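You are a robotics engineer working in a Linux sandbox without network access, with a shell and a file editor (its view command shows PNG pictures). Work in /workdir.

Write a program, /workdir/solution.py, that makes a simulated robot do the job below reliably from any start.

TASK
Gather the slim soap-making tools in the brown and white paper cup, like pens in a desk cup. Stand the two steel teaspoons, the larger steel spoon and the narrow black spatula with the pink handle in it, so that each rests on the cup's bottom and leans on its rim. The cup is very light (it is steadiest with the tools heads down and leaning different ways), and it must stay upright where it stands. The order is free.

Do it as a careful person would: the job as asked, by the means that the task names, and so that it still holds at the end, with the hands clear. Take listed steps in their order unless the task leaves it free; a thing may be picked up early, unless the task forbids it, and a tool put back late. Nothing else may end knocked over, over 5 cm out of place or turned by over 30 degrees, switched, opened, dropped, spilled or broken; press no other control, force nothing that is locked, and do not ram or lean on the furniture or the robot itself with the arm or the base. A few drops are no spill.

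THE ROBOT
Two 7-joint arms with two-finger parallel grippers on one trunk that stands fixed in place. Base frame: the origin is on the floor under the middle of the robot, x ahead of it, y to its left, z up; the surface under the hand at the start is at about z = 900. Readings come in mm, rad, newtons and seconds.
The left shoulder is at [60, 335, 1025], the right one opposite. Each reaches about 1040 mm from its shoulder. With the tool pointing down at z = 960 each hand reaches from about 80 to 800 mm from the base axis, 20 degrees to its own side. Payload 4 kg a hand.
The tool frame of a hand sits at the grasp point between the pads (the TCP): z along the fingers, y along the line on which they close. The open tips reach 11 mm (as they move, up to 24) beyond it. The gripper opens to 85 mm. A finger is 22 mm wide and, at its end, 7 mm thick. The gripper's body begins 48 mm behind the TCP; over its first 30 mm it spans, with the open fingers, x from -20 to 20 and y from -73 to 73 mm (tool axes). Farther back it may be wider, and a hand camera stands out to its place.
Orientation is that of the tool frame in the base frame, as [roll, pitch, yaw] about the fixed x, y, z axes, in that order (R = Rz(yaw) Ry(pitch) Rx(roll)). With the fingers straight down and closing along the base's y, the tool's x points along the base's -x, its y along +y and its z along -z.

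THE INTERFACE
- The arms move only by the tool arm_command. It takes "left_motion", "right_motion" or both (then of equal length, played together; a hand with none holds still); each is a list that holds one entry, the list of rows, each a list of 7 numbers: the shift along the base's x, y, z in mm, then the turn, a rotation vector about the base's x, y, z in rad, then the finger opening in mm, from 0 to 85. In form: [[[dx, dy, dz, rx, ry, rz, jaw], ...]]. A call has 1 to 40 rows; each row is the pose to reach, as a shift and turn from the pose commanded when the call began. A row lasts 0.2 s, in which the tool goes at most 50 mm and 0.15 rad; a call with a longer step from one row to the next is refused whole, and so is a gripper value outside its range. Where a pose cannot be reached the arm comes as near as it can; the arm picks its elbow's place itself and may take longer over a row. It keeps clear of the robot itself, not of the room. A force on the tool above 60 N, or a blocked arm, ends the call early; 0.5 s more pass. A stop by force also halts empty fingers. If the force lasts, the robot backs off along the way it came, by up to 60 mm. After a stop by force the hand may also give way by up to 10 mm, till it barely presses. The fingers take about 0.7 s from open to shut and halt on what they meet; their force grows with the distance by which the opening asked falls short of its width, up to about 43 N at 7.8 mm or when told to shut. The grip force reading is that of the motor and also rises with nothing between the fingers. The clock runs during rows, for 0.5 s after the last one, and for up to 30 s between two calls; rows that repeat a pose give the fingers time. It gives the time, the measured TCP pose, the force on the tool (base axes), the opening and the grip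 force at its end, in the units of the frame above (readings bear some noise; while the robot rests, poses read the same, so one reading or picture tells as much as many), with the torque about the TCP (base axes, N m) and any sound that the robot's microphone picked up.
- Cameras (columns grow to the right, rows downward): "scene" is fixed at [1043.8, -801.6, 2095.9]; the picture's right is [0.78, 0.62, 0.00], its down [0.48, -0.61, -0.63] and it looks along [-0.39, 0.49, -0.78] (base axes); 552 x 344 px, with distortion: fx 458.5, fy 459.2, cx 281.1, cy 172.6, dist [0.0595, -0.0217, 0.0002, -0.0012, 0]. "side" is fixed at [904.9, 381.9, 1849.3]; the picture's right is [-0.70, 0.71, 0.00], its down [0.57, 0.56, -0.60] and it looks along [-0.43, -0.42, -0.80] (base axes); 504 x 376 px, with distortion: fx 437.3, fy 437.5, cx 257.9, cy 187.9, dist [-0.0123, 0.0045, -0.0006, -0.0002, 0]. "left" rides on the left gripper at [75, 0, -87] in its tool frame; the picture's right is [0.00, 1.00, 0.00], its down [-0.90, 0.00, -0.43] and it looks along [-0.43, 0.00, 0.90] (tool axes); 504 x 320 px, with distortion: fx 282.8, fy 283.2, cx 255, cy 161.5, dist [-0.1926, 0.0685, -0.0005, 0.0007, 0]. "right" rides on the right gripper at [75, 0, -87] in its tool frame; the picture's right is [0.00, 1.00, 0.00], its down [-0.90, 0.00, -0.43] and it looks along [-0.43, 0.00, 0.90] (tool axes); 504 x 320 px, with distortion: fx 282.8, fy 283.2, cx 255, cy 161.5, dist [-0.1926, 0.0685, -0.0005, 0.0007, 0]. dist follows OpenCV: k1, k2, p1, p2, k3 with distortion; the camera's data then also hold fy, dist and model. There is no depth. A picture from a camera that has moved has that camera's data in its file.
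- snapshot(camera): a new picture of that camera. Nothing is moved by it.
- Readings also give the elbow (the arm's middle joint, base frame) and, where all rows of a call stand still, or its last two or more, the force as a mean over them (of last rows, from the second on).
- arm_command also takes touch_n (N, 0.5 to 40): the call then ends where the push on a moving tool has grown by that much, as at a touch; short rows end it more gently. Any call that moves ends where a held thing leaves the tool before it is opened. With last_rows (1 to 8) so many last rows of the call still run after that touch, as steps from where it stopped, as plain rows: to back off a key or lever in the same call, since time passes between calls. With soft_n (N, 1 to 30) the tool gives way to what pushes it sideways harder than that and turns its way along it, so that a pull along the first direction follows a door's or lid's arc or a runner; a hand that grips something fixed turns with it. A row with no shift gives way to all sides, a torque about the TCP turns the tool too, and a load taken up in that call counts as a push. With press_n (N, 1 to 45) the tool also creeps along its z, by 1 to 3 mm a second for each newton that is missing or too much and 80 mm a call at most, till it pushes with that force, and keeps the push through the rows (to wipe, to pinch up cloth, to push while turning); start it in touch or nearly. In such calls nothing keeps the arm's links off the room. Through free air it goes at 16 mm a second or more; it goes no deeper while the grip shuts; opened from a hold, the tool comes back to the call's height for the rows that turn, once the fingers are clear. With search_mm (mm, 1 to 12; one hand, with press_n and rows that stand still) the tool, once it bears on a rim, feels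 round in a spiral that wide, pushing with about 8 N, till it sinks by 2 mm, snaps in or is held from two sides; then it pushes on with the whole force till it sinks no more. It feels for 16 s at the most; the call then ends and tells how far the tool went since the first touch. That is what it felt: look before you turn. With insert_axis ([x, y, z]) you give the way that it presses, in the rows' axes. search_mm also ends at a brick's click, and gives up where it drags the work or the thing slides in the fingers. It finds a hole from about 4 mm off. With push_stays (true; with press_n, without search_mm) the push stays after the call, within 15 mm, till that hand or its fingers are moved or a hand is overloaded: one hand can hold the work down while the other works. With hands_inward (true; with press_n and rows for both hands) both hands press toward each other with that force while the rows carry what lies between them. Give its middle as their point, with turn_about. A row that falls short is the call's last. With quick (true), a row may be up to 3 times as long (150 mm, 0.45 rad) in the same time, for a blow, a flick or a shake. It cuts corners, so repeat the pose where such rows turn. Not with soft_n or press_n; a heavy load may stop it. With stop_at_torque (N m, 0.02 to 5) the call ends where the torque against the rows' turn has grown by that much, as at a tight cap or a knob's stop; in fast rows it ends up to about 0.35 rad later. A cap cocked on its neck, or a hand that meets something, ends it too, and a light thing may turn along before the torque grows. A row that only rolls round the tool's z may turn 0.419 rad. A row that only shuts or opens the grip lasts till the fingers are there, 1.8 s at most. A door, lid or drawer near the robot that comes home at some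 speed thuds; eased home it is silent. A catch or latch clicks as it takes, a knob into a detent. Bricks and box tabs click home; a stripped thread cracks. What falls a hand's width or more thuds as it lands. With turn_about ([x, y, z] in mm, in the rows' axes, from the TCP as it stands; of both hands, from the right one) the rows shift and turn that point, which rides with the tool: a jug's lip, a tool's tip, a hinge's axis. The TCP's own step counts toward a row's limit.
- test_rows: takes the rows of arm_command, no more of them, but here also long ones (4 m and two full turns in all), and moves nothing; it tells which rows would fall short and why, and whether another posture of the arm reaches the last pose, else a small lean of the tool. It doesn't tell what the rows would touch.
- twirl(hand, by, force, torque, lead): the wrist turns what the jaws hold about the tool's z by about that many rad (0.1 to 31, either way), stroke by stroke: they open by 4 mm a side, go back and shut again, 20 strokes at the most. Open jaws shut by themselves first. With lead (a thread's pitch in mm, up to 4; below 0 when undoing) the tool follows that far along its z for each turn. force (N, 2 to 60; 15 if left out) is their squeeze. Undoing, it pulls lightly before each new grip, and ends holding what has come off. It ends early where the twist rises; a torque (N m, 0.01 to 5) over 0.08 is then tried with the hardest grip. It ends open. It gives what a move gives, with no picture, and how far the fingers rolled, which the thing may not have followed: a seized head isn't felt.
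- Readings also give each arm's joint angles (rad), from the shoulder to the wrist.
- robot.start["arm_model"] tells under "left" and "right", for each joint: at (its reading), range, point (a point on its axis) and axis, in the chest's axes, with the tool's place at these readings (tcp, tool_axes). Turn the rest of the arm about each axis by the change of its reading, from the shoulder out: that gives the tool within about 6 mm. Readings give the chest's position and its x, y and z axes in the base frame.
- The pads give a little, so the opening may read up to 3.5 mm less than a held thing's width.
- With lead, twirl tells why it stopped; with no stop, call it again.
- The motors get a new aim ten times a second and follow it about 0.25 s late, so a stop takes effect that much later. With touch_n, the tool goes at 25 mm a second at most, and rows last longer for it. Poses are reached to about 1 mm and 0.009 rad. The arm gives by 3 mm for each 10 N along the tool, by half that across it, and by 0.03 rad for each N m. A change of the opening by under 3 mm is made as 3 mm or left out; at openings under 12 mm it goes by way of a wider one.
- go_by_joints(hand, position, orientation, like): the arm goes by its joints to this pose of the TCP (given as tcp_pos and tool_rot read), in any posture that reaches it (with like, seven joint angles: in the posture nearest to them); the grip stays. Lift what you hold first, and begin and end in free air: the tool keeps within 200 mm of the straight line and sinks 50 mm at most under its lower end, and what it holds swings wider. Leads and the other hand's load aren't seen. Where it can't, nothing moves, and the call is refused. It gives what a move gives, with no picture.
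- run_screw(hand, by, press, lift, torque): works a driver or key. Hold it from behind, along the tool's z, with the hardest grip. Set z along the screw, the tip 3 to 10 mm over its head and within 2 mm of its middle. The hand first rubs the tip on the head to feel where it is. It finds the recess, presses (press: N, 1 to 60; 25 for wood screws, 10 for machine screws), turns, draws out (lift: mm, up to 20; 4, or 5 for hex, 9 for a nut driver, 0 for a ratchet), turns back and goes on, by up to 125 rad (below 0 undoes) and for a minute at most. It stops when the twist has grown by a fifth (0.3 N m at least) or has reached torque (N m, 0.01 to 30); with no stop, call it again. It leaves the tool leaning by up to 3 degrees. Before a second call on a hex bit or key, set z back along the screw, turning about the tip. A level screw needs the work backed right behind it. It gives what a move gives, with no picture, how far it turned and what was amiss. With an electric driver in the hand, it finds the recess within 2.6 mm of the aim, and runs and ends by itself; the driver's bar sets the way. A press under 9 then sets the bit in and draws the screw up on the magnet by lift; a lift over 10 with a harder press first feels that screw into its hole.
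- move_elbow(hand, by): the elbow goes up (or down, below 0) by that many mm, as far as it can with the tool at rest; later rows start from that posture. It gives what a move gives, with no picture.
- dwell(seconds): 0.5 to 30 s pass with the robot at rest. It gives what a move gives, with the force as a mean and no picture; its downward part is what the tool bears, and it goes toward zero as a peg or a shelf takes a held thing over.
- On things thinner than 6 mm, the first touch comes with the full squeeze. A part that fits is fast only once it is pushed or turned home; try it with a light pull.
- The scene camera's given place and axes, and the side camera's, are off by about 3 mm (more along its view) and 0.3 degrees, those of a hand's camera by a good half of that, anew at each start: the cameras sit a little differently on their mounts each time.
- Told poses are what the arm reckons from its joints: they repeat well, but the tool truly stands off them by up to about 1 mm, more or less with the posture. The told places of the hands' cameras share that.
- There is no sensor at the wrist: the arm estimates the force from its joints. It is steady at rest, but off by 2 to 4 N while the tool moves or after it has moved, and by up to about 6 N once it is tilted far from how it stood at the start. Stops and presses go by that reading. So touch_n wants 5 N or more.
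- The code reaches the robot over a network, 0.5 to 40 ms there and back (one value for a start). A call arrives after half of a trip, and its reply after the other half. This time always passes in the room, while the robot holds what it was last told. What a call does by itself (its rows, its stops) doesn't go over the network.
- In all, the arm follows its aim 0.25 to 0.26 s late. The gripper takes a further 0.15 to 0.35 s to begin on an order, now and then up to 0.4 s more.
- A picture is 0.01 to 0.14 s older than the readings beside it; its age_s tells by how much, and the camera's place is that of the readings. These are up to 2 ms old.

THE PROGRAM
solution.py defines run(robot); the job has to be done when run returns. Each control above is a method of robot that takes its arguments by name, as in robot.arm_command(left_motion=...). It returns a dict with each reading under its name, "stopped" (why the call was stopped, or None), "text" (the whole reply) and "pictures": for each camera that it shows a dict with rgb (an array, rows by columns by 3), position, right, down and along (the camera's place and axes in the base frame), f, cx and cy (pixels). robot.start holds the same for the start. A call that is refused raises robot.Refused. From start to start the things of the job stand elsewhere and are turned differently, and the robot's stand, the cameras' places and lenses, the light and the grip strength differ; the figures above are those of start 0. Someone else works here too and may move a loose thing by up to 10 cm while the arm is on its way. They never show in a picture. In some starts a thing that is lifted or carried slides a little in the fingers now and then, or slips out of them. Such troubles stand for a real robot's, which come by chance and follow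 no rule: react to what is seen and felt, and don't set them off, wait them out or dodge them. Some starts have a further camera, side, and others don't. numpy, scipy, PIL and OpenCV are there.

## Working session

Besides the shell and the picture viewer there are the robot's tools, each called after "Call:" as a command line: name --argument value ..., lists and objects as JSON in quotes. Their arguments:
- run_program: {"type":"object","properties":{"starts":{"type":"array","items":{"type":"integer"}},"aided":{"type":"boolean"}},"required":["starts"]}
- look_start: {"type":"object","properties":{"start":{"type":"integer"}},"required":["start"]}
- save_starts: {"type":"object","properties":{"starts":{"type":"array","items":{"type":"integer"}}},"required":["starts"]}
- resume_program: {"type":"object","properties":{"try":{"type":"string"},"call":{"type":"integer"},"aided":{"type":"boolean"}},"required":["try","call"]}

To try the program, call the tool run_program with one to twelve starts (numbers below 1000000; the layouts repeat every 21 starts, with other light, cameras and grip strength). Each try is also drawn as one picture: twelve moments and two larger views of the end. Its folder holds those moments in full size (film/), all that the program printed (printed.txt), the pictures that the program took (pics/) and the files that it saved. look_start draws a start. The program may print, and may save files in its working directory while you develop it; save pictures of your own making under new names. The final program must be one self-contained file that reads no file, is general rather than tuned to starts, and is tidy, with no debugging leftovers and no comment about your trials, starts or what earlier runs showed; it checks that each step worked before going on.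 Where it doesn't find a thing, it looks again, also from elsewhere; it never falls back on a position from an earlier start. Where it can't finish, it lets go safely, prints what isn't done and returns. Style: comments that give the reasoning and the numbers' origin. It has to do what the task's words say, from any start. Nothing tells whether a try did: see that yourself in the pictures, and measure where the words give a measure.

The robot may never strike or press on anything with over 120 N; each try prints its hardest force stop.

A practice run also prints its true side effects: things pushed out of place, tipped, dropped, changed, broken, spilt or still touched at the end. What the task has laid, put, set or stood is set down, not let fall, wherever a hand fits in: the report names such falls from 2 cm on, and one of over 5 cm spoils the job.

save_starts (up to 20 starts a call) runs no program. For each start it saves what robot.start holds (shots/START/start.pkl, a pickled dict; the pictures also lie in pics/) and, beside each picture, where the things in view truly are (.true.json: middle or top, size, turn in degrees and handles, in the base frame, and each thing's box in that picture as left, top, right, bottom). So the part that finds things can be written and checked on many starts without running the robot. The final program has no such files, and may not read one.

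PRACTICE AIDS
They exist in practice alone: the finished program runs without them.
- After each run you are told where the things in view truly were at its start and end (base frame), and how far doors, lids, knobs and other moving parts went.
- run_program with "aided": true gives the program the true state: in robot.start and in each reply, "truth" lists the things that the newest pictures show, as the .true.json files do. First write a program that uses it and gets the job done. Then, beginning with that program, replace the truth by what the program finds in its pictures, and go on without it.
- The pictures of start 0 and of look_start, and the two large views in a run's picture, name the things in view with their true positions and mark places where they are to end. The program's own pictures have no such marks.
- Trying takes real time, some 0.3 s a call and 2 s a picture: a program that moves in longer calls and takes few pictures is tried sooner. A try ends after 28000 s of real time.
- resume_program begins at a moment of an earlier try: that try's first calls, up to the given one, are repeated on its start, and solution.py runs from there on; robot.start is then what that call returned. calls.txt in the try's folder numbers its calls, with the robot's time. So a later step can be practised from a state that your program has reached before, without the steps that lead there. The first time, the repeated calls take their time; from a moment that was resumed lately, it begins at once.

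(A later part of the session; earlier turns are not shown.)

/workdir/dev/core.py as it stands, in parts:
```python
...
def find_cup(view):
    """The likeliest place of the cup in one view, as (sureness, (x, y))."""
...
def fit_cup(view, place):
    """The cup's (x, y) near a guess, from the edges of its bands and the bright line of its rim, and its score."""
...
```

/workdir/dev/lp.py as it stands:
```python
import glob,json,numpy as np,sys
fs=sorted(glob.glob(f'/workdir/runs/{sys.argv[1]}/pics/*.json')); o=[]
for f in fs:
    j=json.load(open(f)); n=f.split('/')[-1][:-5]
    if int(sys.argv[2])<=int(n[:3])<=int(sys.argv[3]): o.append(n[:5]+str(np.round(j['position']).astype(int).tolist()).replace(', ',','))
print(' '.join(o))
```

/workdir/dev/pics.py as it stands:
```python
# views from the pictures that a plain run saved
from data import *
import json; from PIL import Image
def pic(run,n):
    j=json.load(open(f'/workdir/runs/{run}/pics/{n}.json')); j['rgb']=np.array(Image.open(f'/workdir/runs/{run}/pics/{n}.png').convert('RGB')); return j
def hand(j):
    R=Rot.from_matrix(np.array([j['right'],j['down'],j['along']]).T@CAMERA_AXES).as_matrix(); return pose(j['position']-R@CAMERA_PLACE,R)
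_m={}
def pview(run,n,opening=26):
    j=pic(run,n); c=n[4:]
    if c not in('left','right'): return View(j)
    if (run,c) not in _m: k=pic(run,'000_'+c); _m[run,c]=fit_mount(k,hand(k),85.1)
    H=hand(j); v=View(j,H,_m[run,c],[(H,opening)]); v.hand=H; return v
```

Call:
run_program --starts '[117,118,119,120,121,122,123,124,125,127,130,132]'

```text
start 117: the program ran to its end; ended at 424 s after 215 calls; force stops 0; side effects: none; picture: runs/028_start117/film.png
truly, at the start (base frame, mm): mica spoon middle [484.0, 132.0, 907.0], turned 4.0 degrees; used cup top [747.0, 111.0, 905.0], turned -49.0 degrees; teaspoon middle [502.0, -8.0, 907.0], turned -62.0 degrees; spoon middle [502.0, -327.0, 909.0], turned 139.0 degrees; silicone spatula middle [657.0, -177.0, 904.0], turned -7.0 degrees; used paper cup middle [747.0, 111.0, 956.0], turned -49.0 degrees; digital scale tare button middle [644.0, 430.0, 919.0], slid to -0.0 (shut 0.0, open 2.0)
truly, at the end (base frame, mm): mica spoon middle [775.0, 100.0, 974.0], turned 168.0 degrees; used cup top [748.0, 111.0, 905.0], turned -49.0 degrees; teaspoon middle [762.0, 89.0, 972.0], turned 146.0 degrees; spoon middle [740.0, 147.0, 996.0], turned -89.0 degrees; silicone spatula middle [714.0, 100.0, 1018.0], turned -155.0 degrees; used paper cup middle [748.0, 111.0, 956.0], turned -49.0 degrees; nozzle cap middle [654.0, -582.0, 1061.0], turned -70.0 degrees; titanium dioxide bottle middle [654.0, -582.0, 975.0], turned -70.0 degrees; digital scale tare button middle [644.0, 430.0, 919.0], slid to -0.0 (shut 0.0, open 2.0)
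truly, parts that move: digital scale tare button slides from 0 (shut) to 2 (open) mm: -0 at the start, -0 to -0 on the way, -0 at the end; timer dial turns from 0 (shut) to 355 (open) degrees: 0 at the start, 0 to 0 on the way, 0 at the end

start 118: the program ran to its end; ended at 435 s after 218 calls; force stops 0; side effects: none; picture: runs/028_start118/film.png
truly, at the start (base frame, mm): mica spoon middle [416.0, 86.0, 907.0], turned -110.0 degrees; used cup top [733.0, 170.0, 905.0], turned 99.0 degrees; teaspoon middle [479.0, 289.0, 907.0], turned 138.0 degrees; spoon middle [679.0, -177.0, 909.0], turned -168.0 degrees; silicone spatula middle [442.0, -369.0, 904.0], turned -130.0 degrees; used paper cup middle [733.0, 170.0, 956.0], turned 99.0 degrees; digital scale tare button middle [694.0, 480.0, 919.0], slid to -0.0 (shut 0.0, open 2.0)
truly, at the end (base frame, mm): mica spoon middle [747.0, 147.0, 972.0], turned 138.0 degrees; used cup top [736.0, 170.0, 905.0], turned 99.0 degrees; teaspoon middle [759.0, 152.0, 974.0], turned 141.0 degrees; spoon middle [730.0, 207.0, 996.0], turned -84.0 degrees; silicone spatula middle [701.0, 164.0, 1016.0], turned -165.0 degrees; used paper cup middle [736.0, 170.0, 956.0], turned 99.0 degrees; nozzle cap middle [704.0, -532.0, 1061.0], turned -70.0 degrees; titanium dioxide bottle middle [704.0, -532.0, 975.0], turned -70.0 degrees; digital scale tare button middle [694.0, 480.0, 919.0], slid to -0.0 (shut 0.0, open 2.0)
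truly, parts that move: digital scale tare button slides from 0 (shut) to 2 (open) mm: -0 at the start, -0 to -0 on the way, -0 at the end; timer dial turns from 0 (shut) to 355 (open) degrees: 0 at the start, 0 to 0 on the way, 0 at the end

start 119: the program ran to its end; ended at 622 s after 343 calls; force stops 0; side effects: none; picture: runs/028_start119/film.png
truly, at the start (base frame, mm): mica spoon middle [509.0, 224.0, 907.0], turned 83.0 degrees; used cup top [791.0, 127.0, 905.0], turned -161.0 degrees; teaspoon middle [399.0, 178.0, 907.0], turned 107.0 degrees; spoon middle [389.0, -125.0, 909.0], turned -96.0 degrees; silicone spatula middle [655.0, -173.0, 904.0], turned -136.0 degrees; used paper cup middle [791.0, 127.0, 956.0], turned -161.0 degrees
truly, at the end (base frame, mm): mica spoon middle [813.0, 111.0, 973.0], turned 160.0 degrees; used cup top [790.0, 129.0, 905.0], turned -163.0 degrees; teaspoon middle [797.0, 105.0, 972.0], turned 136.0 degrees; spoon middle [797.0, 165.0, 996.0], turned -115.0 degrees; silicone spatula middle [754.0, 131.0, 1017.0], turned -176.0 degrees; used paper cup middle [790.0, 129.0, 956.0], turned -163.0 degrees; nozzle cap middle [654.0, -582.0, 1061.0], turned -70.0 degrees; titanium dioxide bottle middle [654.0, -582.0, 975.0], turned -70.0 degrees
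truly, parts that move: digital scale tare button slides from 0 (shut) to 2 (open) mm: -0 at the start, -0 to -0 on the way, -0 at the end; timer dial turns from 0 (shut) to 355 (open) degrees: 0 at the start, 0 to 0 on the way, 0 at the end
the larger spoon slipped out of the fingers
the larger spoon slipped out of the fingers
the larger spoon slipped out of the fingers
the larger spoon slipped out of the fingers
the larger spoon slipped out of the fingers
the larger spoon slipped out of the fingers

start 120: the program ran to its end; ended at 453 s after 235 calls; force stops 0; side effects: none; picture: runs/028_start120/film.png
truly, at the start (base frame, mm): mica spoon middle [663.0, 96.0, 907.0], turned 115.0 degrees; used cup top [869.0, -118.0, 905.0], turned -112.0 degrees; teaspoon middle [409.0, 124.0, 907.0], turned -159.0 degrees; spoon middle [434.0, -398.0, 909.0], turned 120.0 degrees; silicone spatula middle [568.0, -345.0, 904.0], turned -101.0 degrees; used paper cup middle [869.0, -118.0, 956.0], turned -112.0 degrees; digital scale tare button middle [644.0, 380.0, 919.0], slid to -0.0 (shut 0.0, open 2.0); digital scale middle [730.0, 435.0, 909.0], turned -90.0 degrees
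truly, at the end (base frame, mm): mica spoon middle [838.0, -162.0, 973.0], turned 15.0 degrees; used cup top [857.0, -144.0, 905.0], turned -115.0 degrees; teaspoon middle [847.0, -173.0, 974.0], turned 62.0 degrees; spoon middle [871.0, -116.0, 991.0], turned -108.0 degrees; silicone spatula middle [827.0, -123.0, 1019.0], turned 137.0 degrees; used paper cup middle [857.0, -144.0, 956.0], turned -115.0 degrees; nozzle cap middle [654.0, -632.0, 1061.0], turned -70.0 degrees; titanium dioxide bottle middle [654.0, -632.0, 975.0], turned -70.0 degrees; digital scale tare button middle [644.0, 380.0, 919.0], slid to -0.0 (shut 0.0, open 2.0)
truly, parts that move: digital scale tare button slides from 0 (shut) to 2 (open) mm: -0 at the start, -0 to -0 on the way, -0 at the end; timer dial turns from 0 (shut) to 355 (open) degrees: 0 at the start, 0 to 0 on the way, 0 at the end
the teaspoon slipped out of the fingers
the left arm fell short of a pose by 30 mm and 0.04 rad

start 121: the program ran to its end; ended at 593 s after 335 calls; force stops 0; side effects: none; picture: runs/028_start121/film.png
truly, at the start (base frame, mm): mica spoon middle [578.0, 242.0, 907.0], turned 149.0 degrees; used cup top [867.0, 15.0, 905.0], turned 107.0 degrees; teaspoon middle [427.0, 202.0, 907.0], turned -32.0 degrees; spoon middle [649.0, -260.0, 909.0], turned -7.0 degrees; silicone spatula middle [723.0, -115.0, 904.0], turned -1.0 degrees; used paper cup middle [867.0, 15.0, 956.0], turned 107.0 degrees
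truly, at the end (base frame, mm): mica spoon middle [880.0, -10.0, 974.0], turned 112.0 degrees; teaspoon middle [870.0, -8.0, 972.0], turned 123.0 degrees; spoon middle [880.0, 49.0, 995.0], turned -140.0 degrees; silicone spatula middle [832.0, 22.0, 1016.0], turned 173.0 degrees; used paper cup middle [866.0, 16.0, 956.0], turned 109.0 degrees; nozzle cap middle [704.0, -582.0, 1061.0], turned -70.0 degrees; titanium dioxide bottle middle [704.0, -582.0, 975.0], turned -70.0 degrees
truly, parts that move: digital scale tare button slides from 0 (shut) to 2 (open) mm: -0 at the start, -0 to -0 on the way, -0 at the end; timer dial turns from 0 (shut) to 355 (open) degrees: 0 at the start, 0 to 0 on the way, 0 at the end
the teaspoon slipped out of the fingers
the teaspoon slipped out of the fingers
the teaspoon slipped out of the fingers
the teaspoon slipped out of the fingers
the larger spoon slipped out of the fingers

start 122: the program ran to its end; ended at 537 s after 300 calls; force stops 0; side effects: none; picture: runs/028_start122/film.png
truly, at the start (base frame, mm): mica spoon middle [455.0, 182.0, 907.0], turned 150.0 degrees; used cup top [768.0, -51.0, 905.0], turned -85.0 degrees; teaspoon middle [606.0, 84.0, 907.0], turned 138.0 degrees; spoon middle [477.0, -377.0, 909.0], turned 178.0 degrees; silicone spatula middle [757.0, -210.0, 904.0], turned 0.0 degrees; used paper cup middle [768.0, -51.0, 956.0], turned -85.0 degrees; digital scale tare button middle [644.0, 380.0, 919.0], slid to -0.0 (shut 0.0, open 2.0)
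truly, at the end (base frame, mm): mica spoon middle [784.0, -76.0, 974.0], turned 151.0 degrees; used cup top [768.0, -51.0, 905.0], turned -85.0 degrees; teaspoon middle [765.0, -77.0, 972.0], turned 109.0 degrees; spoon middle [785.0, -19.0, 996.0], turned -127.0 degrees; silicone spatula middle [735.0, -39.0, 1016.0], turned 164.0 degrees; used paper cup middle [768.0, -51.0, 956.0], turned -85.0 degrees; nozzle cap middle [654.0, -632.0, 1061.0], turned -70.0 degrees; titanium dioxide bottle middle [654.0, -632.0, 975.0], turned -70.0 degrees
truly, parts that move: digital scale tare button slides from 0 (shut) to 2 (open) mm: -0 at the start, -0 to -0 on the way, -0 at the end; timer dial turns from 0 (shut) to 355 (open) degrees: 0 at the start, 0 to 0 on the way, 0 at the end
the teaspoon is no longer where it was
the teaspoon slipped out of the fingers
the teaspoon slipped out of the fingers
the teaspoon slipped out of the fingers

start 123: the program ran to its end; ended at 438 s after 225 calls; force stops 0; side effects: none; picture: runs/028_start123/film.png
truly, at the start (base frame, mm): mica spoon middle [592.0, 185.0, 907.0], turned 33.0 degrees; used cup top [678.0, -232.0, 905.0], turned -138.0 degrees; teaspoon middle [554.0, 68.0, 907.0], turned 15.0 degrees; spoon middle [487.0, -292.0, 909.0], turned -126.0 degrees; silicone spatula middle [598.0, -522.0, 904.0], turned -91.0 degrees; used paper cup middle [678.0, -232.0, 956.0], turned -138.0 degrees
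truly, at the end (base frame, mm): mica spoon middle [668.0, -254.0, 973.0], turned 83.0 degrees; used cup top [679.0, -230.0, 905.0], turned -140.0 degrees; teaspoon middle [689.0, -258.0, 974.0], turned 134.0 degrees; spoon middle [706.0, -205.0, 996.0], turned -147.0 degrees; silicone spatula middle [652.0, -207.0, 1017.0], turned 144.0 degrees; used paper cup middle [679.0, -230.0, 956.0], turned -140.0 degrees; nozzle cap middle [704.0, -632.0, 1061.0], turned -70.0 degrees; titanium dioxide bottle middle [704.0, -632.0, 975.0], turned -70.0 degrees
truly, parts that move: digital scale tare button slides from 0 (shut) to 2 (open) mm: -0 at the start, -0 to -0 on the way, -0 at the end; timer dial turns from 0 (shut) to 355 (open) degrees: 0 at the start, 0 to 0 on the way, 0 at the end
the teaspoon has moved

start 124: the program ran to its end; ended at 439 s after 231 calls; force stops 0; side effects: none; picture: runs/028_start124/film.png
truly, at the start (base frame, mm): mica spoon middle [683.0, 173.0, 907.0], turned 173.0 degrees; used cup top [882.0, -30.0, 905.0], turned -167.0 degrees; teaspoon middle [459.0, 246.0, 907.0], turned 175.0 degrees; spoon middle [590.0, -200.0, 909.0], turned -138.0 degrees; silicone spatula middle [518.0, -35.0, 904.0], turned 171.0 degrees; used paper cup middle [882.0, -30.0, 956.0], turned -167.0 degrees
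truly, at the end (base frame, mm): mica spoon middle [888.0, -54.0, 972.0], turned 138.0 degrees; used cup top [883.0, -29.0, 905.0], turned -167.0 degrees; teaspoon middle [899.0, -54.0, 974.0], turned 118.0 degrees; spoon middle [895.0, 5.0, 996.0], turned -118.0 degrees; silicone spatula middle [847.0, -23.0, 1018.0], turned 174.0 degrees; used paper cup middle [883.0, -29.0, 956.0], turned -167.0 degrees; nozzle cap middle [704.0, -582.0, 1061.0], turned -70.0 degrees; titanium dioxide bottle middle [704.0, -582.0, 975.0], turned -70.0 degrees; digital scale tare button middle [694.0, 430.0, 919.0], slid to -0.0 (shut 0.0, open 2.0)
truly, parts that move: digital scale tare button slides from 0 (shut) to 2 (open) mm: -0 at the start, -0 to -0 on the way, -0 at the end; timer dial turns from 0 (shut) to 355 (open) degrees: 0 at the start, 0 to 0 on the way, 0 at the end
the teaspoon is no longer where it was

start 125: the program ran to its end; ended at 417 s after 215 calls; force stops 0; side effects: none; picture: runs/028_start125/film.png
truly, at the start (base frame, mm): mica spoon middle [504.0, 433.0, 907.0], turned -170.0 degrees; used cup top [614.0, -17.0, 905.0], turned -1.0 degrees; teaspoon middle [525.0, 311.0, 907.0], turned -152.0 degrees; spoon middle [397.0, -76.0, 909.0], turned 124.0 degrees; silicone spatula middle [480.0, -316.0, 904.0], turned -129.0 degrees; used paper cup middle [614.0, -17.0, 956.0], turned -1.0 degrees
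truly, at the end (base frame, mm): mica spoon middle [604.0, -40.0, 972.0], turned 90.0 degrees; used cup top [614.0, -17.0, 905.0], turned -1.0 degrees; teaspoon middle [626.0, -43.0, 973.0], turned 160.0 degrees; spoon middle [642.0, 7.0, 996.0], turned -146.0 degrees; silicone spatula middle [586.0, 5.0, 1018.0], turned 142.0 degrees; used paper cup middle [614.0, -17.0, 956.0], turned -1.0 degrees; nozzle cap middle [654.0, -532.0, 1061.0], turned -70.0 degrees; titanium dioxide bottle middle [654.0, -532.0, 975.0], turned -70.0 degrees; digital scale tare button middle [644.0, 480.0, 919.0], slid to -0.0 (shut 0.0, open 2.0)
truly, parts that move: digital scale tare button slides from 0 (shut) to 2 (open) mm: -0 at the start, -0 to -0 on the way, -0 at the end; timer dial turns from 0 (shut) to 355 (open) degrees: 0 at the start, 0 to 0 on the way, 0 at the end

start 127: the program ran to its end; ended at 537 s after 276 calls; force stops 0; side effects: none; picture: runs/028_start127/film.png
truly, at the start (base frame, mm): mica spoon middle [517.0, 379.0, 907.0], turned -85.0 degrees; used cup top [646.0, 147.0, 905.0], turned -11.0 degrees; teaspoon middle [417.0, 54.0, 907.0], turned 20.0 degrees; spoon middle [633.0, -13.0, 909.0], turned 31.0 degrees; silicone spatula middle [885.0, -26.0, 904.0], turned -13.0 degrees; used paper cup middle [646.0, 147.0, 956.0], turned -11.0 degrees
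truly, at the end (base frame, mm): mica spoon middle [657.0, 125.0, 972.0], turned 131.0 degrees; teaspoon middle [671.0, 133.0, 974.0], turned 135.0 degrees; spoon middle [640.0, 183.0, 996.0], turned -91.0 degrees; silicone spatula middle [612.0, 136.0, 1017.0], turned -156.0 degrees; used paper cup middle [646.0, 147.0, 956.0], turned -11.0 degrees; nozzle cap middle [654.0, -582.0, 1061.0], turned -70.0 degrees; titanium dioxide bottle middle [654.0, -582.0, 975.0], turned -70.0 degrees; digital scale tare button middle [644.0, 430.0, 919.0], slid to -0.0 (shut 0.0, open 2.0)
truly, parts that move: digital scale tare button slides from 0 (shut) to 2 (open) mm: -0 at the start, -0 to -0 on the way, -0 at the end; timer dial turns from 0 (shut) to 355 (open) degrees: 0 at the start, 0 to 0 on the way, 0 at the end; pail handle turns from -17 (shut) to 197 (open) degrees: -17 at the start, -17 to -17 on the way, -17 at the end
the teaspoon slipped out of the fingers

start 130: the program ran to its end; ended at 412 s after 216 calls; force stops 0; side effects: none; picture: runs/028_start130/film.png
truly, at the start (base frame, mm): mica spoon middle [559.0, 190.0, 907.0], turned 153.0 degrees; used cup top [745.0, -60.0, 905.0], turned 106.0 degrees; teaspoon middle [511.0, -87.0, 907.0], turned 89.0 degrees; spoon middle [623.0, -424.0, 909.0], turned -124.0 degrees; silicone spatula middle [751.0, -234.0, 904.0], turned 16.0 degrees; used paper cup middle [745.0, -60.0, 956.0], turned 106.0 degrees; digital scale tare button middle [744.0, 380.0, 919.0], slid to -0.0 (shut 0.0, open 2.0)
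truly, at the end (base frame, mm): mica spoon middle [751.0, -89.0, 974.0], turned 120.0 degrees; used cup top [745.0, -60.0, 905.0], turned 106.0 degrees; teaspoon middle [734.0, -84.0, 973.0], turned 91.0 degrees; spoon middle [772.0, -36.0, 996.0], turned -156.0 degrees; silicone spatula middle [720.0, -35.0, 1016.0], turned 144.0 degrees; used paper cup middle [745.0, -60.0, 956.0], turned 106.0 degrees; nozzle cap middle [754.0, -632.0, 1061.0], turned -70.0 degrees
truly, parts that move: digital scale tare button slides from 0 (shut) to 2 (open) mm: -0 at the start, -0 to -0 on the way, -0 at the end; timer dial turns from 0 (shut) to 355 (open) degrees: 0 at the start, 0 to 0 on the way, 0 at the end
the teaspoon is no longer where it was

start 132: the program ran to its end; ended at 511 s after 266 calls; force stops 0; side effects: none; picture: runs/028_start132/film.png
truly, at the start (base frame, mm): mica spoon middle [742.0, 211.0, 907.0], turned -2.0 degrees; used cup top [619.0, 70.0, 905.0], turned 85.0 degrees; teaspoon middle [553.0, 265.0, 907.0], turned 69.0 degrees; spoon middle [431.0, 50.0, 909.0], turned -135.0 degrees; silicone spatula middle [706.0, -147.0, 904.0], turned 174.0 degrees; used paper cup middle [619.0, 70.0, 956.0], turned 85.0 degrees
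truly, at the end (base frame, mm): mica spoon middle [609.0, 48.0, 972.0], turned 88.0 degrees; teaspoon middle [622.0, 41.0, 974.0], turned 100.0 degrees; spoon middle [648.0, 94.0, 996.0], turned -153.0 degrees; silicone spatula middle [592.0, 94.0, 1018.0], turned 145.0 degrees; used paper cup middle [619.0, 70.0, 956.0], turned 85.0 degrees; nozzle cap middle [704.0, -532.0, 1061.0], turned -70.0 degrees; titanium dioxide bottle middle [704.0, -532.0, 975.0], turned -70.0 degrees
truly, parts that move: digital scale tare button slides from 0 (shut) to 2 (open) mm: -0 at the start, -0 to -0 on the way, -0 at the end; timer dial turns from 0 (shut) to 355 (open) degrees: 0 at the start, 0 to 0 on the way, 0 at the end
the teaspoon is no longer where it was
the left arm fell short of a pose by 14 mm and 0.02 rad
```

View /workdir/runs/028_start120/film.png

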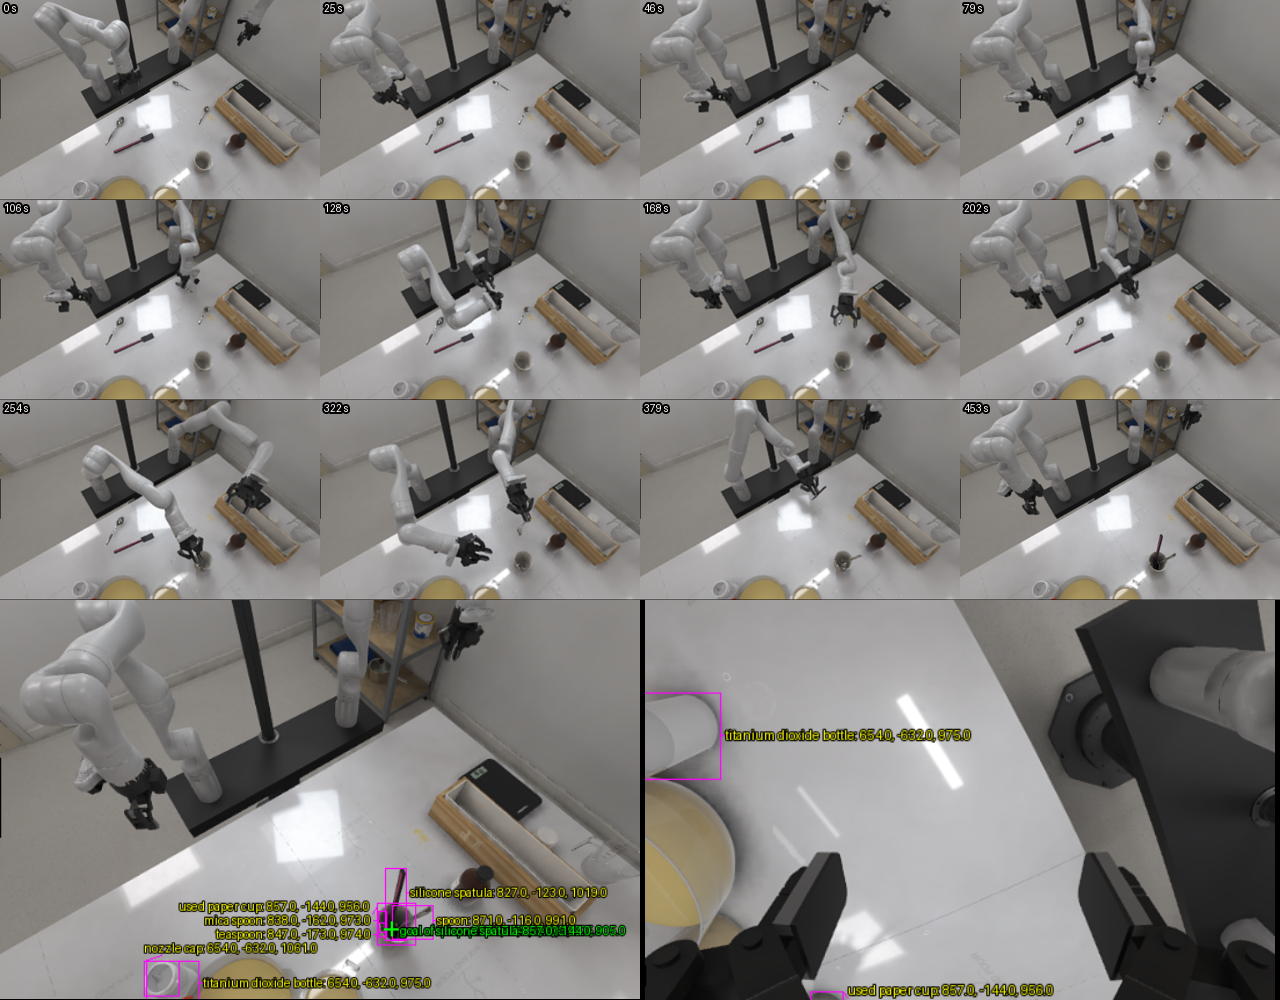

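```bash
cd /workdir/dev; python3 lp.py 028_start120 40 300; cat > t45.py <<'E'
from pics import *
import sys
run=sys.argv[1]
for f in sorted(glob.glob(f'/workdir/runs/{run}/pics/*.json')):
    n=f.split('/')[-1][:-5]; v=pview(run,n,85); q,p=find_cup(v)
    if q>.6: print(n,fit_cup(v,p)[0].round(1),end='; ')
E
python3 t45.py 028_start120
```

```text
043_l[473,151,1059] 045_l[473,151,1059] 047_l[448,216,1113] 050_l[473,149,1018] 052_l[473,149,1019] 054_l[473,149,1019] 064_l[390,143,1299] 069_l[493,160,1058] 071_l[493,160,1058] 073_l[466,224,1113] 076_l[494,157,1019] 078_l[494,157,1019] 089_l[438,0,1109] 103_l[706,21,1176] 106_l[706,21,1176] 114_l[706,21,1176] 122_l[692,35,1059] 124_l[692,35,1059] 126_l[628,6,1114] 128_l[693,34,1019] 130_l[693,34,1019] 140_l[438,0,1108] 154_l[793,188,1259] 158_l[792,188,1260] 166_l[793,188,1259] 171_r[467,-455,1058] 173_r[466,-455,1058] 175_r[406,-491,1114] 178_r[466,-454,1019] 180_r[467,-454,1020] 182_r[467,-454,1020] 191_r[436,-1,1132] 206_r[766,-351,1224] 209_r[766,-351,1224] 217_r[766,-351,1224] 225_r[556,-398,1060] 227_r[556,-398,1060] 229_r[487,-384,1114] 231_r[558,-397,1019] 233_r[558,-397,1020] 243_r[431,-1,1140] 257_r[721,-335,1216] 260_r[721,-335,1216] 267_s[918,-401,1888] 268_s[981,429,1888]
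012_left [ 867.7 -116.1]; 025_right [ 867.4 -118. ]; 027_right [ 867.2 -118.6]; 089_left [ 867.6 -118.2]; 103_left [ 868.9 -116.9]; 106_left [ 868.9 -117.1]; 114_left [ 868.7 -117.2]; 140_left [ 867.1 -115.8]; 154_left [ 868.8 -116.2]; 158_left [ 868.2 -116.5]; 166_left [ 868.6 -116.3]; 191_right [ 869.5 -119.7]; 206_right [ 867.2 -118. ]; 209_right [ 866.5 -117.9]; 217_right [ 867.1 -117.6]; 243_right [ 868.7 -119.4]; 257_right [ 866.6 -118.3]; 260_right [ 866.6 -118.3]; 
```

```bash
cd /workdir; md5sum solution.py; wc -l dev/*.py | tail -60; sed -n 205,250p runs/028_start120/calls.txt | cut -c1-260
```

```text
e9147b24b7ff76966e9472aae9674356  solution.py
    30 dev/lg.py
     6 dev/lp.py
    15 dev/mont.py
     5 dev/mp.py
    31 dev/opt.py
    32 dev/opt2.py
    43 dev/opt3.py
    31 dev/opt4.py
    13 dev/pics.py
    27 dev/reach.py
    25 dev/sm.py
    13 dev/t1.py
    11 dev/t10.py
    26 dev/t11.py
    18 dev/t12.py
    38 dev/t13.py
    20 dev/t14.py
    20 dev/t15.py
    19 dev/t16.py
    14 dev/t17.py
    17 dev/t18.py
    15 dev/t19.py
    17 dev/t2.py
    28 dev/t20.py
    15 dev/t21.py
    29 dev/t22.py
     8 dev/t23.py
    12 dev/t24.py
    10 dev/t25.py
    16 dev/t26.py
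    25 dev/t27.py
    14 dev/t28.py
    36 dev/t3.py
    26 dev/t30.py
    40 dev/t31.py
    16 dev/t32.py
    11 dev/t33.py
    13 dev/t34.py
    10 dev/t35.py
    20 dev/t36.py
    22 dev/t37.py
    18 dev/t38.py
    11 dev/t39.py
    35 dev/t4.py
    18 dev/t40.py
    26 dev/t41.py
    10 dev/t42.py
    11 dev/t43.py
    35 dev/t44.py
     6 dev/t45.py
    13 dev/t5.py
     8 dev/t6.py
    16 dev/t7.py
     8 dev/t8.py
    22 dev/t9.py
    19 dev/tol.py
    53 dev/v0.py
    11 dev/x_flip.py
    85 dev/z_dev.py
  6134 total
205 381.7 s go_by_joints
206 384.5 s go_by_joints
207 384.5 s snapshot
208 386.9 s arm_command
209 388.8 s arm_command
210 390.2 s arm_command
211 391.7 s arm_command
212 395.3 s go_by_joints
213 398.0 s go_by_joints
214 401.3 s go_by_joints
215 405.0 s arm_command
216 410.2 s go_by_joints
217 414.9 s go_by_joints
218 416.6 s arm_command
219 416.6 s snapshot
220 416.7 s test_rows
221 419.0 s arm_command
222 419.1 s snapshot
223 425.2 s arm_command
224 427.0 s arm_command
225 429.9 s arm_command
226 432.3 s arm_command
227 434.4 s arm_command
228 434.5 s snapshot
229 434.5 s snapshot
230 439.3 s go_by_joints
231 443.8 s go_by_joints
232 449.4 s go_by_joints
233 453.4 s go_by_joints
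```

```bash
cd /workdir; cat dev/c_arm.py
```

```text
# The arms

class Linkage:
    """An arm as ball, hinge and ball, sized from the robot's arm model, to judge many poses and postures at once."""

    SWIVELS = np.radians(np.arange(-60, 61, 12.0))  # the elbow's places round the line from shoulder to wrist

    def __init__(self, start, side):
        model, chest = start['arm_model'][side], np.array(start['chest axes'])
        points = np.array(model['point'] + [model['tcp']]) @ chest + start['chest position']
        self.shoulder = points[1]
        limbs = np.diff(points[1::2], axis=0)
        self.upper, self.fore, self.hand = np.linalg.norm(limbs, axis=1)
        # The joints that twist a limb may count either way round it.
        self.sense = np.ones(7)
        self.sense[::2] = np.sign((np.vstack([-UP, limbs]) * (np.array(model['axis'])[::2] @ chest)).sum(1))
        self.low, self.high = np.array(model['range'], float).T
        self.low[3] = 0.25  # the elbow always stays a little bent, and to one side

    def forward(self, q):
        """The hand's pose(s) for joint angles."""
        upper = spin('z', -q[..., 0]) @ spin('y', q[..., 1])
        fore = upper @ spin('z', q[..., 2]) @ spin('y', q[..., 3])
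        R = fore @ spin('z', q[..., 4]) @ spin('y', q[..., 5]) @ spin('z', q[..., 6] + np.pi)
        return pose(self.shoulder + self.upper * upper[..., 2] + self.fore * fore[..., 2] + self.hand * R[..., 2], R)

    def elbow(self, q):
        return self.shoulder + self.upper * (spin('z', -q[..., 0]) @ spin('y', q[..., 1]))[..., 2]

    def postures(self, T):
        """Joint angles [..., posture, joint] for each elbow place and both bends of the wrist, and their strain."""
        T = T[..., None, :, :]
        line = T[..., :3, 3] - self.hand * T[..., :3, 2] - self.shoulder
        span = np.linalg.norm(line, axis=-1, keepdims=True)
        line = line / span
        left = unit(np.cross(UP, line))
        out = np.cos(self.SWIVELS)[:, None] * np.cross(line, left) + np.sin(self.SWIVELS)[:, None] * left
        cos = ((self.upper ** 2 + span ** 2 - self.fore ** 2) / (2 * self.upper * span)).clip(-1, 1)
        upper, hinge = cos * line + np.sqrt(1 - cos ** 2) * out, np.cross(out, line)
        ahead = np.where((upper[..., :2] * line[..., :2]).sum(-1) < 0, -1, 1)
        q1 = -np.arctan2(ahead * upper[..., 1], ahead * upper[..., 0])
        q2 = ahead * np.arccos(upper[..., 2].clip(-1, 1))
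        R = spin('z', -q1) @ spin('y', q2)
        q3 = np.arctan2(-(hinge * R[..., 0]).sum(-1), (hinge * R[..., 1]).sum(-1))
        cos = (span[..., 0] ** 2 - self.upper ** 2 - self.fore ** 2) / (2 * self.upper * self.fore)
        q4 = np.arccos(cos.clip(-1, 1))
        M = np.swapaxes(R @ spin('z', q3) @ spin('y', q4), -1, -2) @ T[..., :3, :3]
        q = np.concatenate([np.stack(np.broadcast_arrays(
            q1, q2, q3, q4, np.arctan2(s * M[..., 1, 2], s * M[..., 0, 2]), s * np.arccos(M[..., 2, 2].clip(-1, 1)),
            np.arctan2(-s * M[..., 2, 1], s * M[..., 2, 0])), -1) for s in (1, -1)], -2)
        # Straight rows fall short near a joint's stop and with the wrist stretched; the elbow stays over all things.
        room = np.minimum(q - self.low, self.high - q)
        strain = 2 * ((1 - room / 0.45).clip(0) ** 2).sum(-1) + 2 * (1 - np.abs(q[..., 5]) / 0.4).clip(0) ** 2 \
            + 0.5 * np.tile(self.SWIVELS, 2) ** 2 + 0.3 * (np.abs(q[..., 4]) - 1.6).clip(0)
        elbow = np.tile(self.shoulder[2] + self.upper * upper[..., 2], 2)
        return q, np.where((room.min(-1) > 0.08) & (elbow > TABLE + 270), strain, np.inf)

    def follow(self, path):
        """Like postures, for paths [..., step]: the angles at each step, and each posture's worst strain on the way."""
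        q, strain = self.postures(path)
        flips = np.abs(np.diff(q[..., 4:], axis=-3)).max((-1, -3), initial=0) >= 1.2
        return q, np.where(flips, np.inf, strain.max(-2))


class Setback(Exception):
    """A step did not work; the job looks again and goes on."""


class Slip(Setback):
    """The held tool has left the fingers."""


class Arm:
    """One arm with its gripper and camera."""

    def __init__(self, robot, side):
        self.robot, self.side = robot, side
        self.other = None
        self.linkage = Linkage(robot.start, side)
        self.sign = np.sign(self.linkage.shoulder[1])  # of y on this arm's side
        self.note(robot.start)
        self.mount = fit_mount(robot.start['pictures'][side], self.pose, self.opening)
        self.jaw = FULL_JAW  # the opening asked for
        self.tool = self.rest = self.grasp = self.first_grasp = self.first_opening = None

    def note(self, reply):
        R = Rot.from_euler('xyz', reply[self.side + '_tool_rot']).as_matrix()
        self.pose = pose(reply[self.side + '_tcp_pos'], R)
        self.joints = np.array(reply[self.side + '_joint angles']) * self.linkage.sense
        self.opening = reply[self.side + '_opening']

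    def digest(self, reply):
        """Take in the readings of both arms and check their holds; tells why the call was stopped, if it was."""
        stopped = reply.get('stopped') or ''
        if 'left the tool' in stopped:
            reply = self.robot.dwell(seconds=1)  # empty fingers need 0.7 s to shut
        for arm in (self, self.other):
            arm.note(reply)
        for arm in (self, self.other):
            arm.check_hold()
        return stopped

    def rows(self, poses):
        swings = Rot.from_matrix(poses[:, :3, :3] @ self.pose[:3, :3].T).as_rotvec()
        rows = np.c_[poses[:, :3, 3] - self.pose[:3, 3], swings, np.full(len(poses), self.jaw)]
        return {self.side + '_motion': [rows.tolist()]}

    def reaches(self, *waypoints):
        """Whether the robot itself finds the straight ways through these poses in reach."""
        reply = self.robot.test_rows(**self.rows(chain([self.pose, *waypoints], 150, 0.5)))
        return 'fall short' not in reply['text']

    def glide(self, *waypoints, step=35, touch=False):
        """Move in straight lines, so many mm a row. With touch, a contact ends it, and True tells so."""
        poses = chain([self.pose, *waypoints], step, 0.11)
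        guard = {'touch_n': 6} if touch else {}  # just over the force reading's error
        for first in range(0, len(poses), 40):
            stopped = self.digest(self.robot.arm_command(**self.rows(poses[first:first + 40]), **guard))
            if stopped and touch:
                return True
            if stopped:
                raise Setback(f'the {self.side} arm was stopped: {stopped}')
        mm, rad = apart(self.pose, waypoints[-1])
        if not touch and (mm > 12 or rad > 0.06):
            raise Setback(f'the {self.side} arm fell short of a pose by {mm:.0f} mm and {rad:.2f} rad')
        return mm > 5 or rad > 0.04

    def swing(self, target, joints):
        """Move by the joints to a pose, in the posture nearest to the given one; if refused, by rows on that way."""
        angles = Rot.from_matrix(target[:3, :3]).as_euler('xyz')
        try:
            reply = self.robot.go_by_joints(hand=self.side, position=target[:3, 3].tolist(),
                                            orientation=angles.tolist(), like=(joints * self.linkage.sense).tolist())
        except self.robot.Refused:
            self.glide(*self.linkage.forward(np.linspace(self.joints, joints, 10)[1:-1]), target)
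            return
        stopped = self.digest(reply)
        if stopped:
            raise Setback(f'the {self.side} arm was stopped: {stopped}')

    def grip(self, jaw, rows=2):
        self.jaw = float(jaw)
        self.digest(self.robot.arm_command(**self.rows(np.array([self.pose] * rows))))

    def take(self, tool, grasp, rest):
        """Note a hold, and how the tool would come to lie if this hand laid it down."""
        self.tool, self.rest = tool, rest
        self.grasp = self.first_grasp = grasp
        self.first_opening = self.opening

    def on_edge(self):
        """Whether a handle held by its edges has rolled in the fingers: it is about half as thick as wide."""
        return self.opening < 0.62 * self.first_opening

    def check_hold(self):
        tool = self.tool
        if tool and self.opening < EMPTY:
            tool.spot, self.tool = np.r_[self.tool_pose()[:2, 3], 0], None  # where the search for it begins
            raise Slip(f'the {tool.shape.name} slipped out of the fingers')

    def tool_pose(self):
        return self.pose @ np.linalg.inv(self.grasp)

    def view(self, *hiding):
        """A new picture, in which the fingers of this and the given arms are masked."""
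        picture = self.robot.snapshot(camera=self.side)['pictures'][self.side]
        return View(picture, self.pose, self.mount, [(arm.pose, arm.opening) for arm in (self, *hiding)])

    def refit(self, view, play):
        """Correct the grasp for what the tool has slid in the fingers."""
        self.grasp = fit_held(view, self.tool.shape, self.pose, self.first_grasp, play)

    def body(self, hands):
        """Points of the hand and of what it holds, at the given poses of the hand."""
        points = hand_points(self.opening)
        if self.tool:
            points = np.vstack([points, apply(np.linalg.inv(self.grasp), self.tool.shape.outline[::4])])
        return apply(hands, points)

    def distance(self, points, hand=None):
        """The least distance of each set of points from this arm and its tool, now or with the hand at a pose."""
        hand, g = self.pose if hand is None else hand, self.opening / 2
        # Rods that enclose the pads, the fingers, their linkage, the camera and the wrist; then the two long limbs.
        parts = [((0, -g - 3, 10), (0, g + 3, 10), 16), ((0, -g - 10, -20), (0, g + 10, -20), 22),
                 ((0, -48, -55), (0, 48, -55), 27), ((82, 0, -100), (60, 0, -150), 32),
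                 ((0, 0, -90), (0, 0, -self.linkage.hand), 48)]
        rods = [(*apply(hand, np.array([a, b], float)), radius) for a, b, radius in parts]
        wrist, elbow = rods[-1][1], self.linkage.elbow(self.joints)
        rods += [(wrist, elbow, 52), (elbow, self.linkage.shoulder, 55)]
        if self.tool:
            rods += self.tool.shape.rods(hand @ np.linalg.inv(self.grasp))
        return np.min([rod_distance(points, *rod) for rod in rods], 0).min(-1)


# What is known of the table

class Tool:
    """One of the four tools: where it lies, or how it stands in the cup."""

    def __init__(self, shape):
        self.shape = shape
        self.spot = None  # where it was last seen or let go
        self.rest = shape.rests[0]  # face up or down
        self.seen = False  # it is known to lie at its spot
        self.lost = False  # a search of the whole table did not find it
        self.stands = None  # its pose in the cup

    def rods(self):
        return self.shape.rods(flat(self.spot)) if self.stands is None else self.shape.rods(self.stands)[:1]


class Scene:
    """The cup, the tools and the footprints of everything else on the table (the clutter)."""

    STEP = 5
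    TALLEST = 180  # heights can't be seen, so all clutter counts as tall as the bottles

    def __init__(self):
        self.tools = [Tool(shape) for shape in (TEASPOON, TEASPOON, SPOON, SPATULA)]
        self.cup = None  # its (x, y)
        self.cup_seen = False  # the latest look showed it upright there
        self.grid = table_grid(self.STEP)
        self.gap = np.full(self.grid.shape[:2], np.inf)  # from each cell to the nearest clutter; below 0 within it
        self.edge = 0.0  # the x of the table's near edge
        self.doubt = 0.0
        self.dice = np.random.default_rng(0)

    def whim(self, n):
        """Random costs that grow with each setback, so that a plan that failed is not simply made again."""
        return self.doubt * self.dice.random(n)

    def lying(self):
        return [tool for tool in self.tools if tool.seen]

    def move_cup(self, place):
        for tool in self.tools:
            if tool.stands is not None:
                tool.stands = moved(tool.stands, np.r_[place - self.cup, 0])
        self.cup, self.cup_seen = place, True

    def map_clutter(self, views):
        """A cell is taken where most views show it darker than the table, or coloured; shadows move and drop out."""
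        foot, layers = np.r_[self.cup, TABLE], []
        for view in views:
            # A view tells nothing of the strip that the cup hides from it.
            beyond = view.pos + (foot + CUP_HEIGHT * UP - view.pos) / (1 - CUP_HEIGHT / (view.pos[2] - TABLE))
            layer = np.array([view.at(image, self.grid) for image in (shade(view), view.colour)])
            layers.append(np.where(rod_distance(self.grid, foot, beyond, 62) > 0, layer, np.nan))
        from_cup = np.linalg.norm(self.grid - foot, axis=-1)
        dark, coloured = np.ma.median(np.ma.masked_invalid(layers), axis=0).filled(np.nan) > 0.12
        unseen = np.isnan(layers).all((0, 1)) & (from_cup > 160)
        taken = dark | ndimage.binary_opening(coloured, np.ones((9, 9))) | unseen  # under 45 mm, colour is a stain
        # The table begins where the rows in front of the robot become mostly free, and stay so for 45 mm.
        free = 1 - taken[:, np.abs(self.grid[0, :, 1]) < 350].mean(1)
        front = np.argmax(ndimage.minimum_filter1d(free, 9, origin=-4) > 0.6)
        self.edge = self.grid[front, 0, 0]
        taken[:front + 2] = False
        # The cup and the tools have models of their own, and what is under 35 mm across is a mark or a shadow.
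        taken &= from_cup > 80
        for tool in self.lying():
            for rod in tool.rods():
                taken &= rod_distance(self.grid, *rod) > 16
        taken = ndimage.binary_opening(ndimage.binary_closing(taken, iterations=2), iterations=3)
        taken = ndimage.binary_fill_holes(taken)
        self.gap = self.STEP * (ndimage.distance_transform_edt(~taken) - ndimage.distance_transform_edt(taken))

    def gap_under(self, points):
        cells = np.rint((points - self.grid[0, 0]) / self.STEP).astype(int)
        return self.gap[cells[..., 0].clip(0, self.gap.shape[0] - 1), cells[..., 1].clip(0, self.gap.shape[1] - 1)]

    def from_clutter(self, points):
        """The least distance of each set of points from the clutter."""
        return np.maximum(self.gap_under(points), points[..., 2] - TABLE - self.TALLEST).min(-1)

    def from_things(self, points, but=None):
        """The least distance of each set of points from the cup and the tools, but for one."""
        room = np.full(points.shape[:-1], np.inf)
        if self.cup is not None:
            beside = np.linalg.norm(points[..., :2] - self.cup, axis=-1) - 45
            room = np.maximum(beside, points[..., 2] - TABLE - CUP_HEIGHT)
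        for tool in self.tools:
            if tool is not but and (tool.seen or tool.stands is not None):
                for rod in tool.rods():
                    room = np.minimum(room, rod_distance(points, *rod))
        return room.min(-1)

    def clearance(self, points, but=None):
        return np.minimum(self.from_clutter(points), self.from_things(points, but))

    def fall_risk(self, hands, grasp):
        """For a tool that would slip here: 0 over bare table, about 1 over the table's edge, the clutter or the cup."""
        middle = (hands @ np.linalg.inv(grasp))[..., :3, 3]
        room = [middle[..., 0] - self.edge, self.gap_under(middle) + 40,
                np.linalg.norm(middle[..., :2] - self.cup, axis=-1)]
        return (1 - np.min(room, 0) / 100).clip(0, 2)

    def could_lie(self, shape, spot):
        """Whether a find lies on the open table, and not on the clutter, the cup or a tool that is known."""
        axis = apply(flat(spot), shape.across(np.linspace(shape.end, shape.tip, 12), 0))
        on_tools = [np.min([rod_distance(axis, *rod) for rod in tool.rods()], 0) < 10 for tool in self.lying()]
        on_cup = self.cup is not None and np.linalg.norm(axis[:, :2] - self.cup, axis=1).min() <= 30
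        on_table = abs(spot[1]) < 800 and (self.gap_under(axis) > 0).mean() > 0.6
        return on_table and not on_cup and all(on.mean() < 0.3 for on in on_tools)
```

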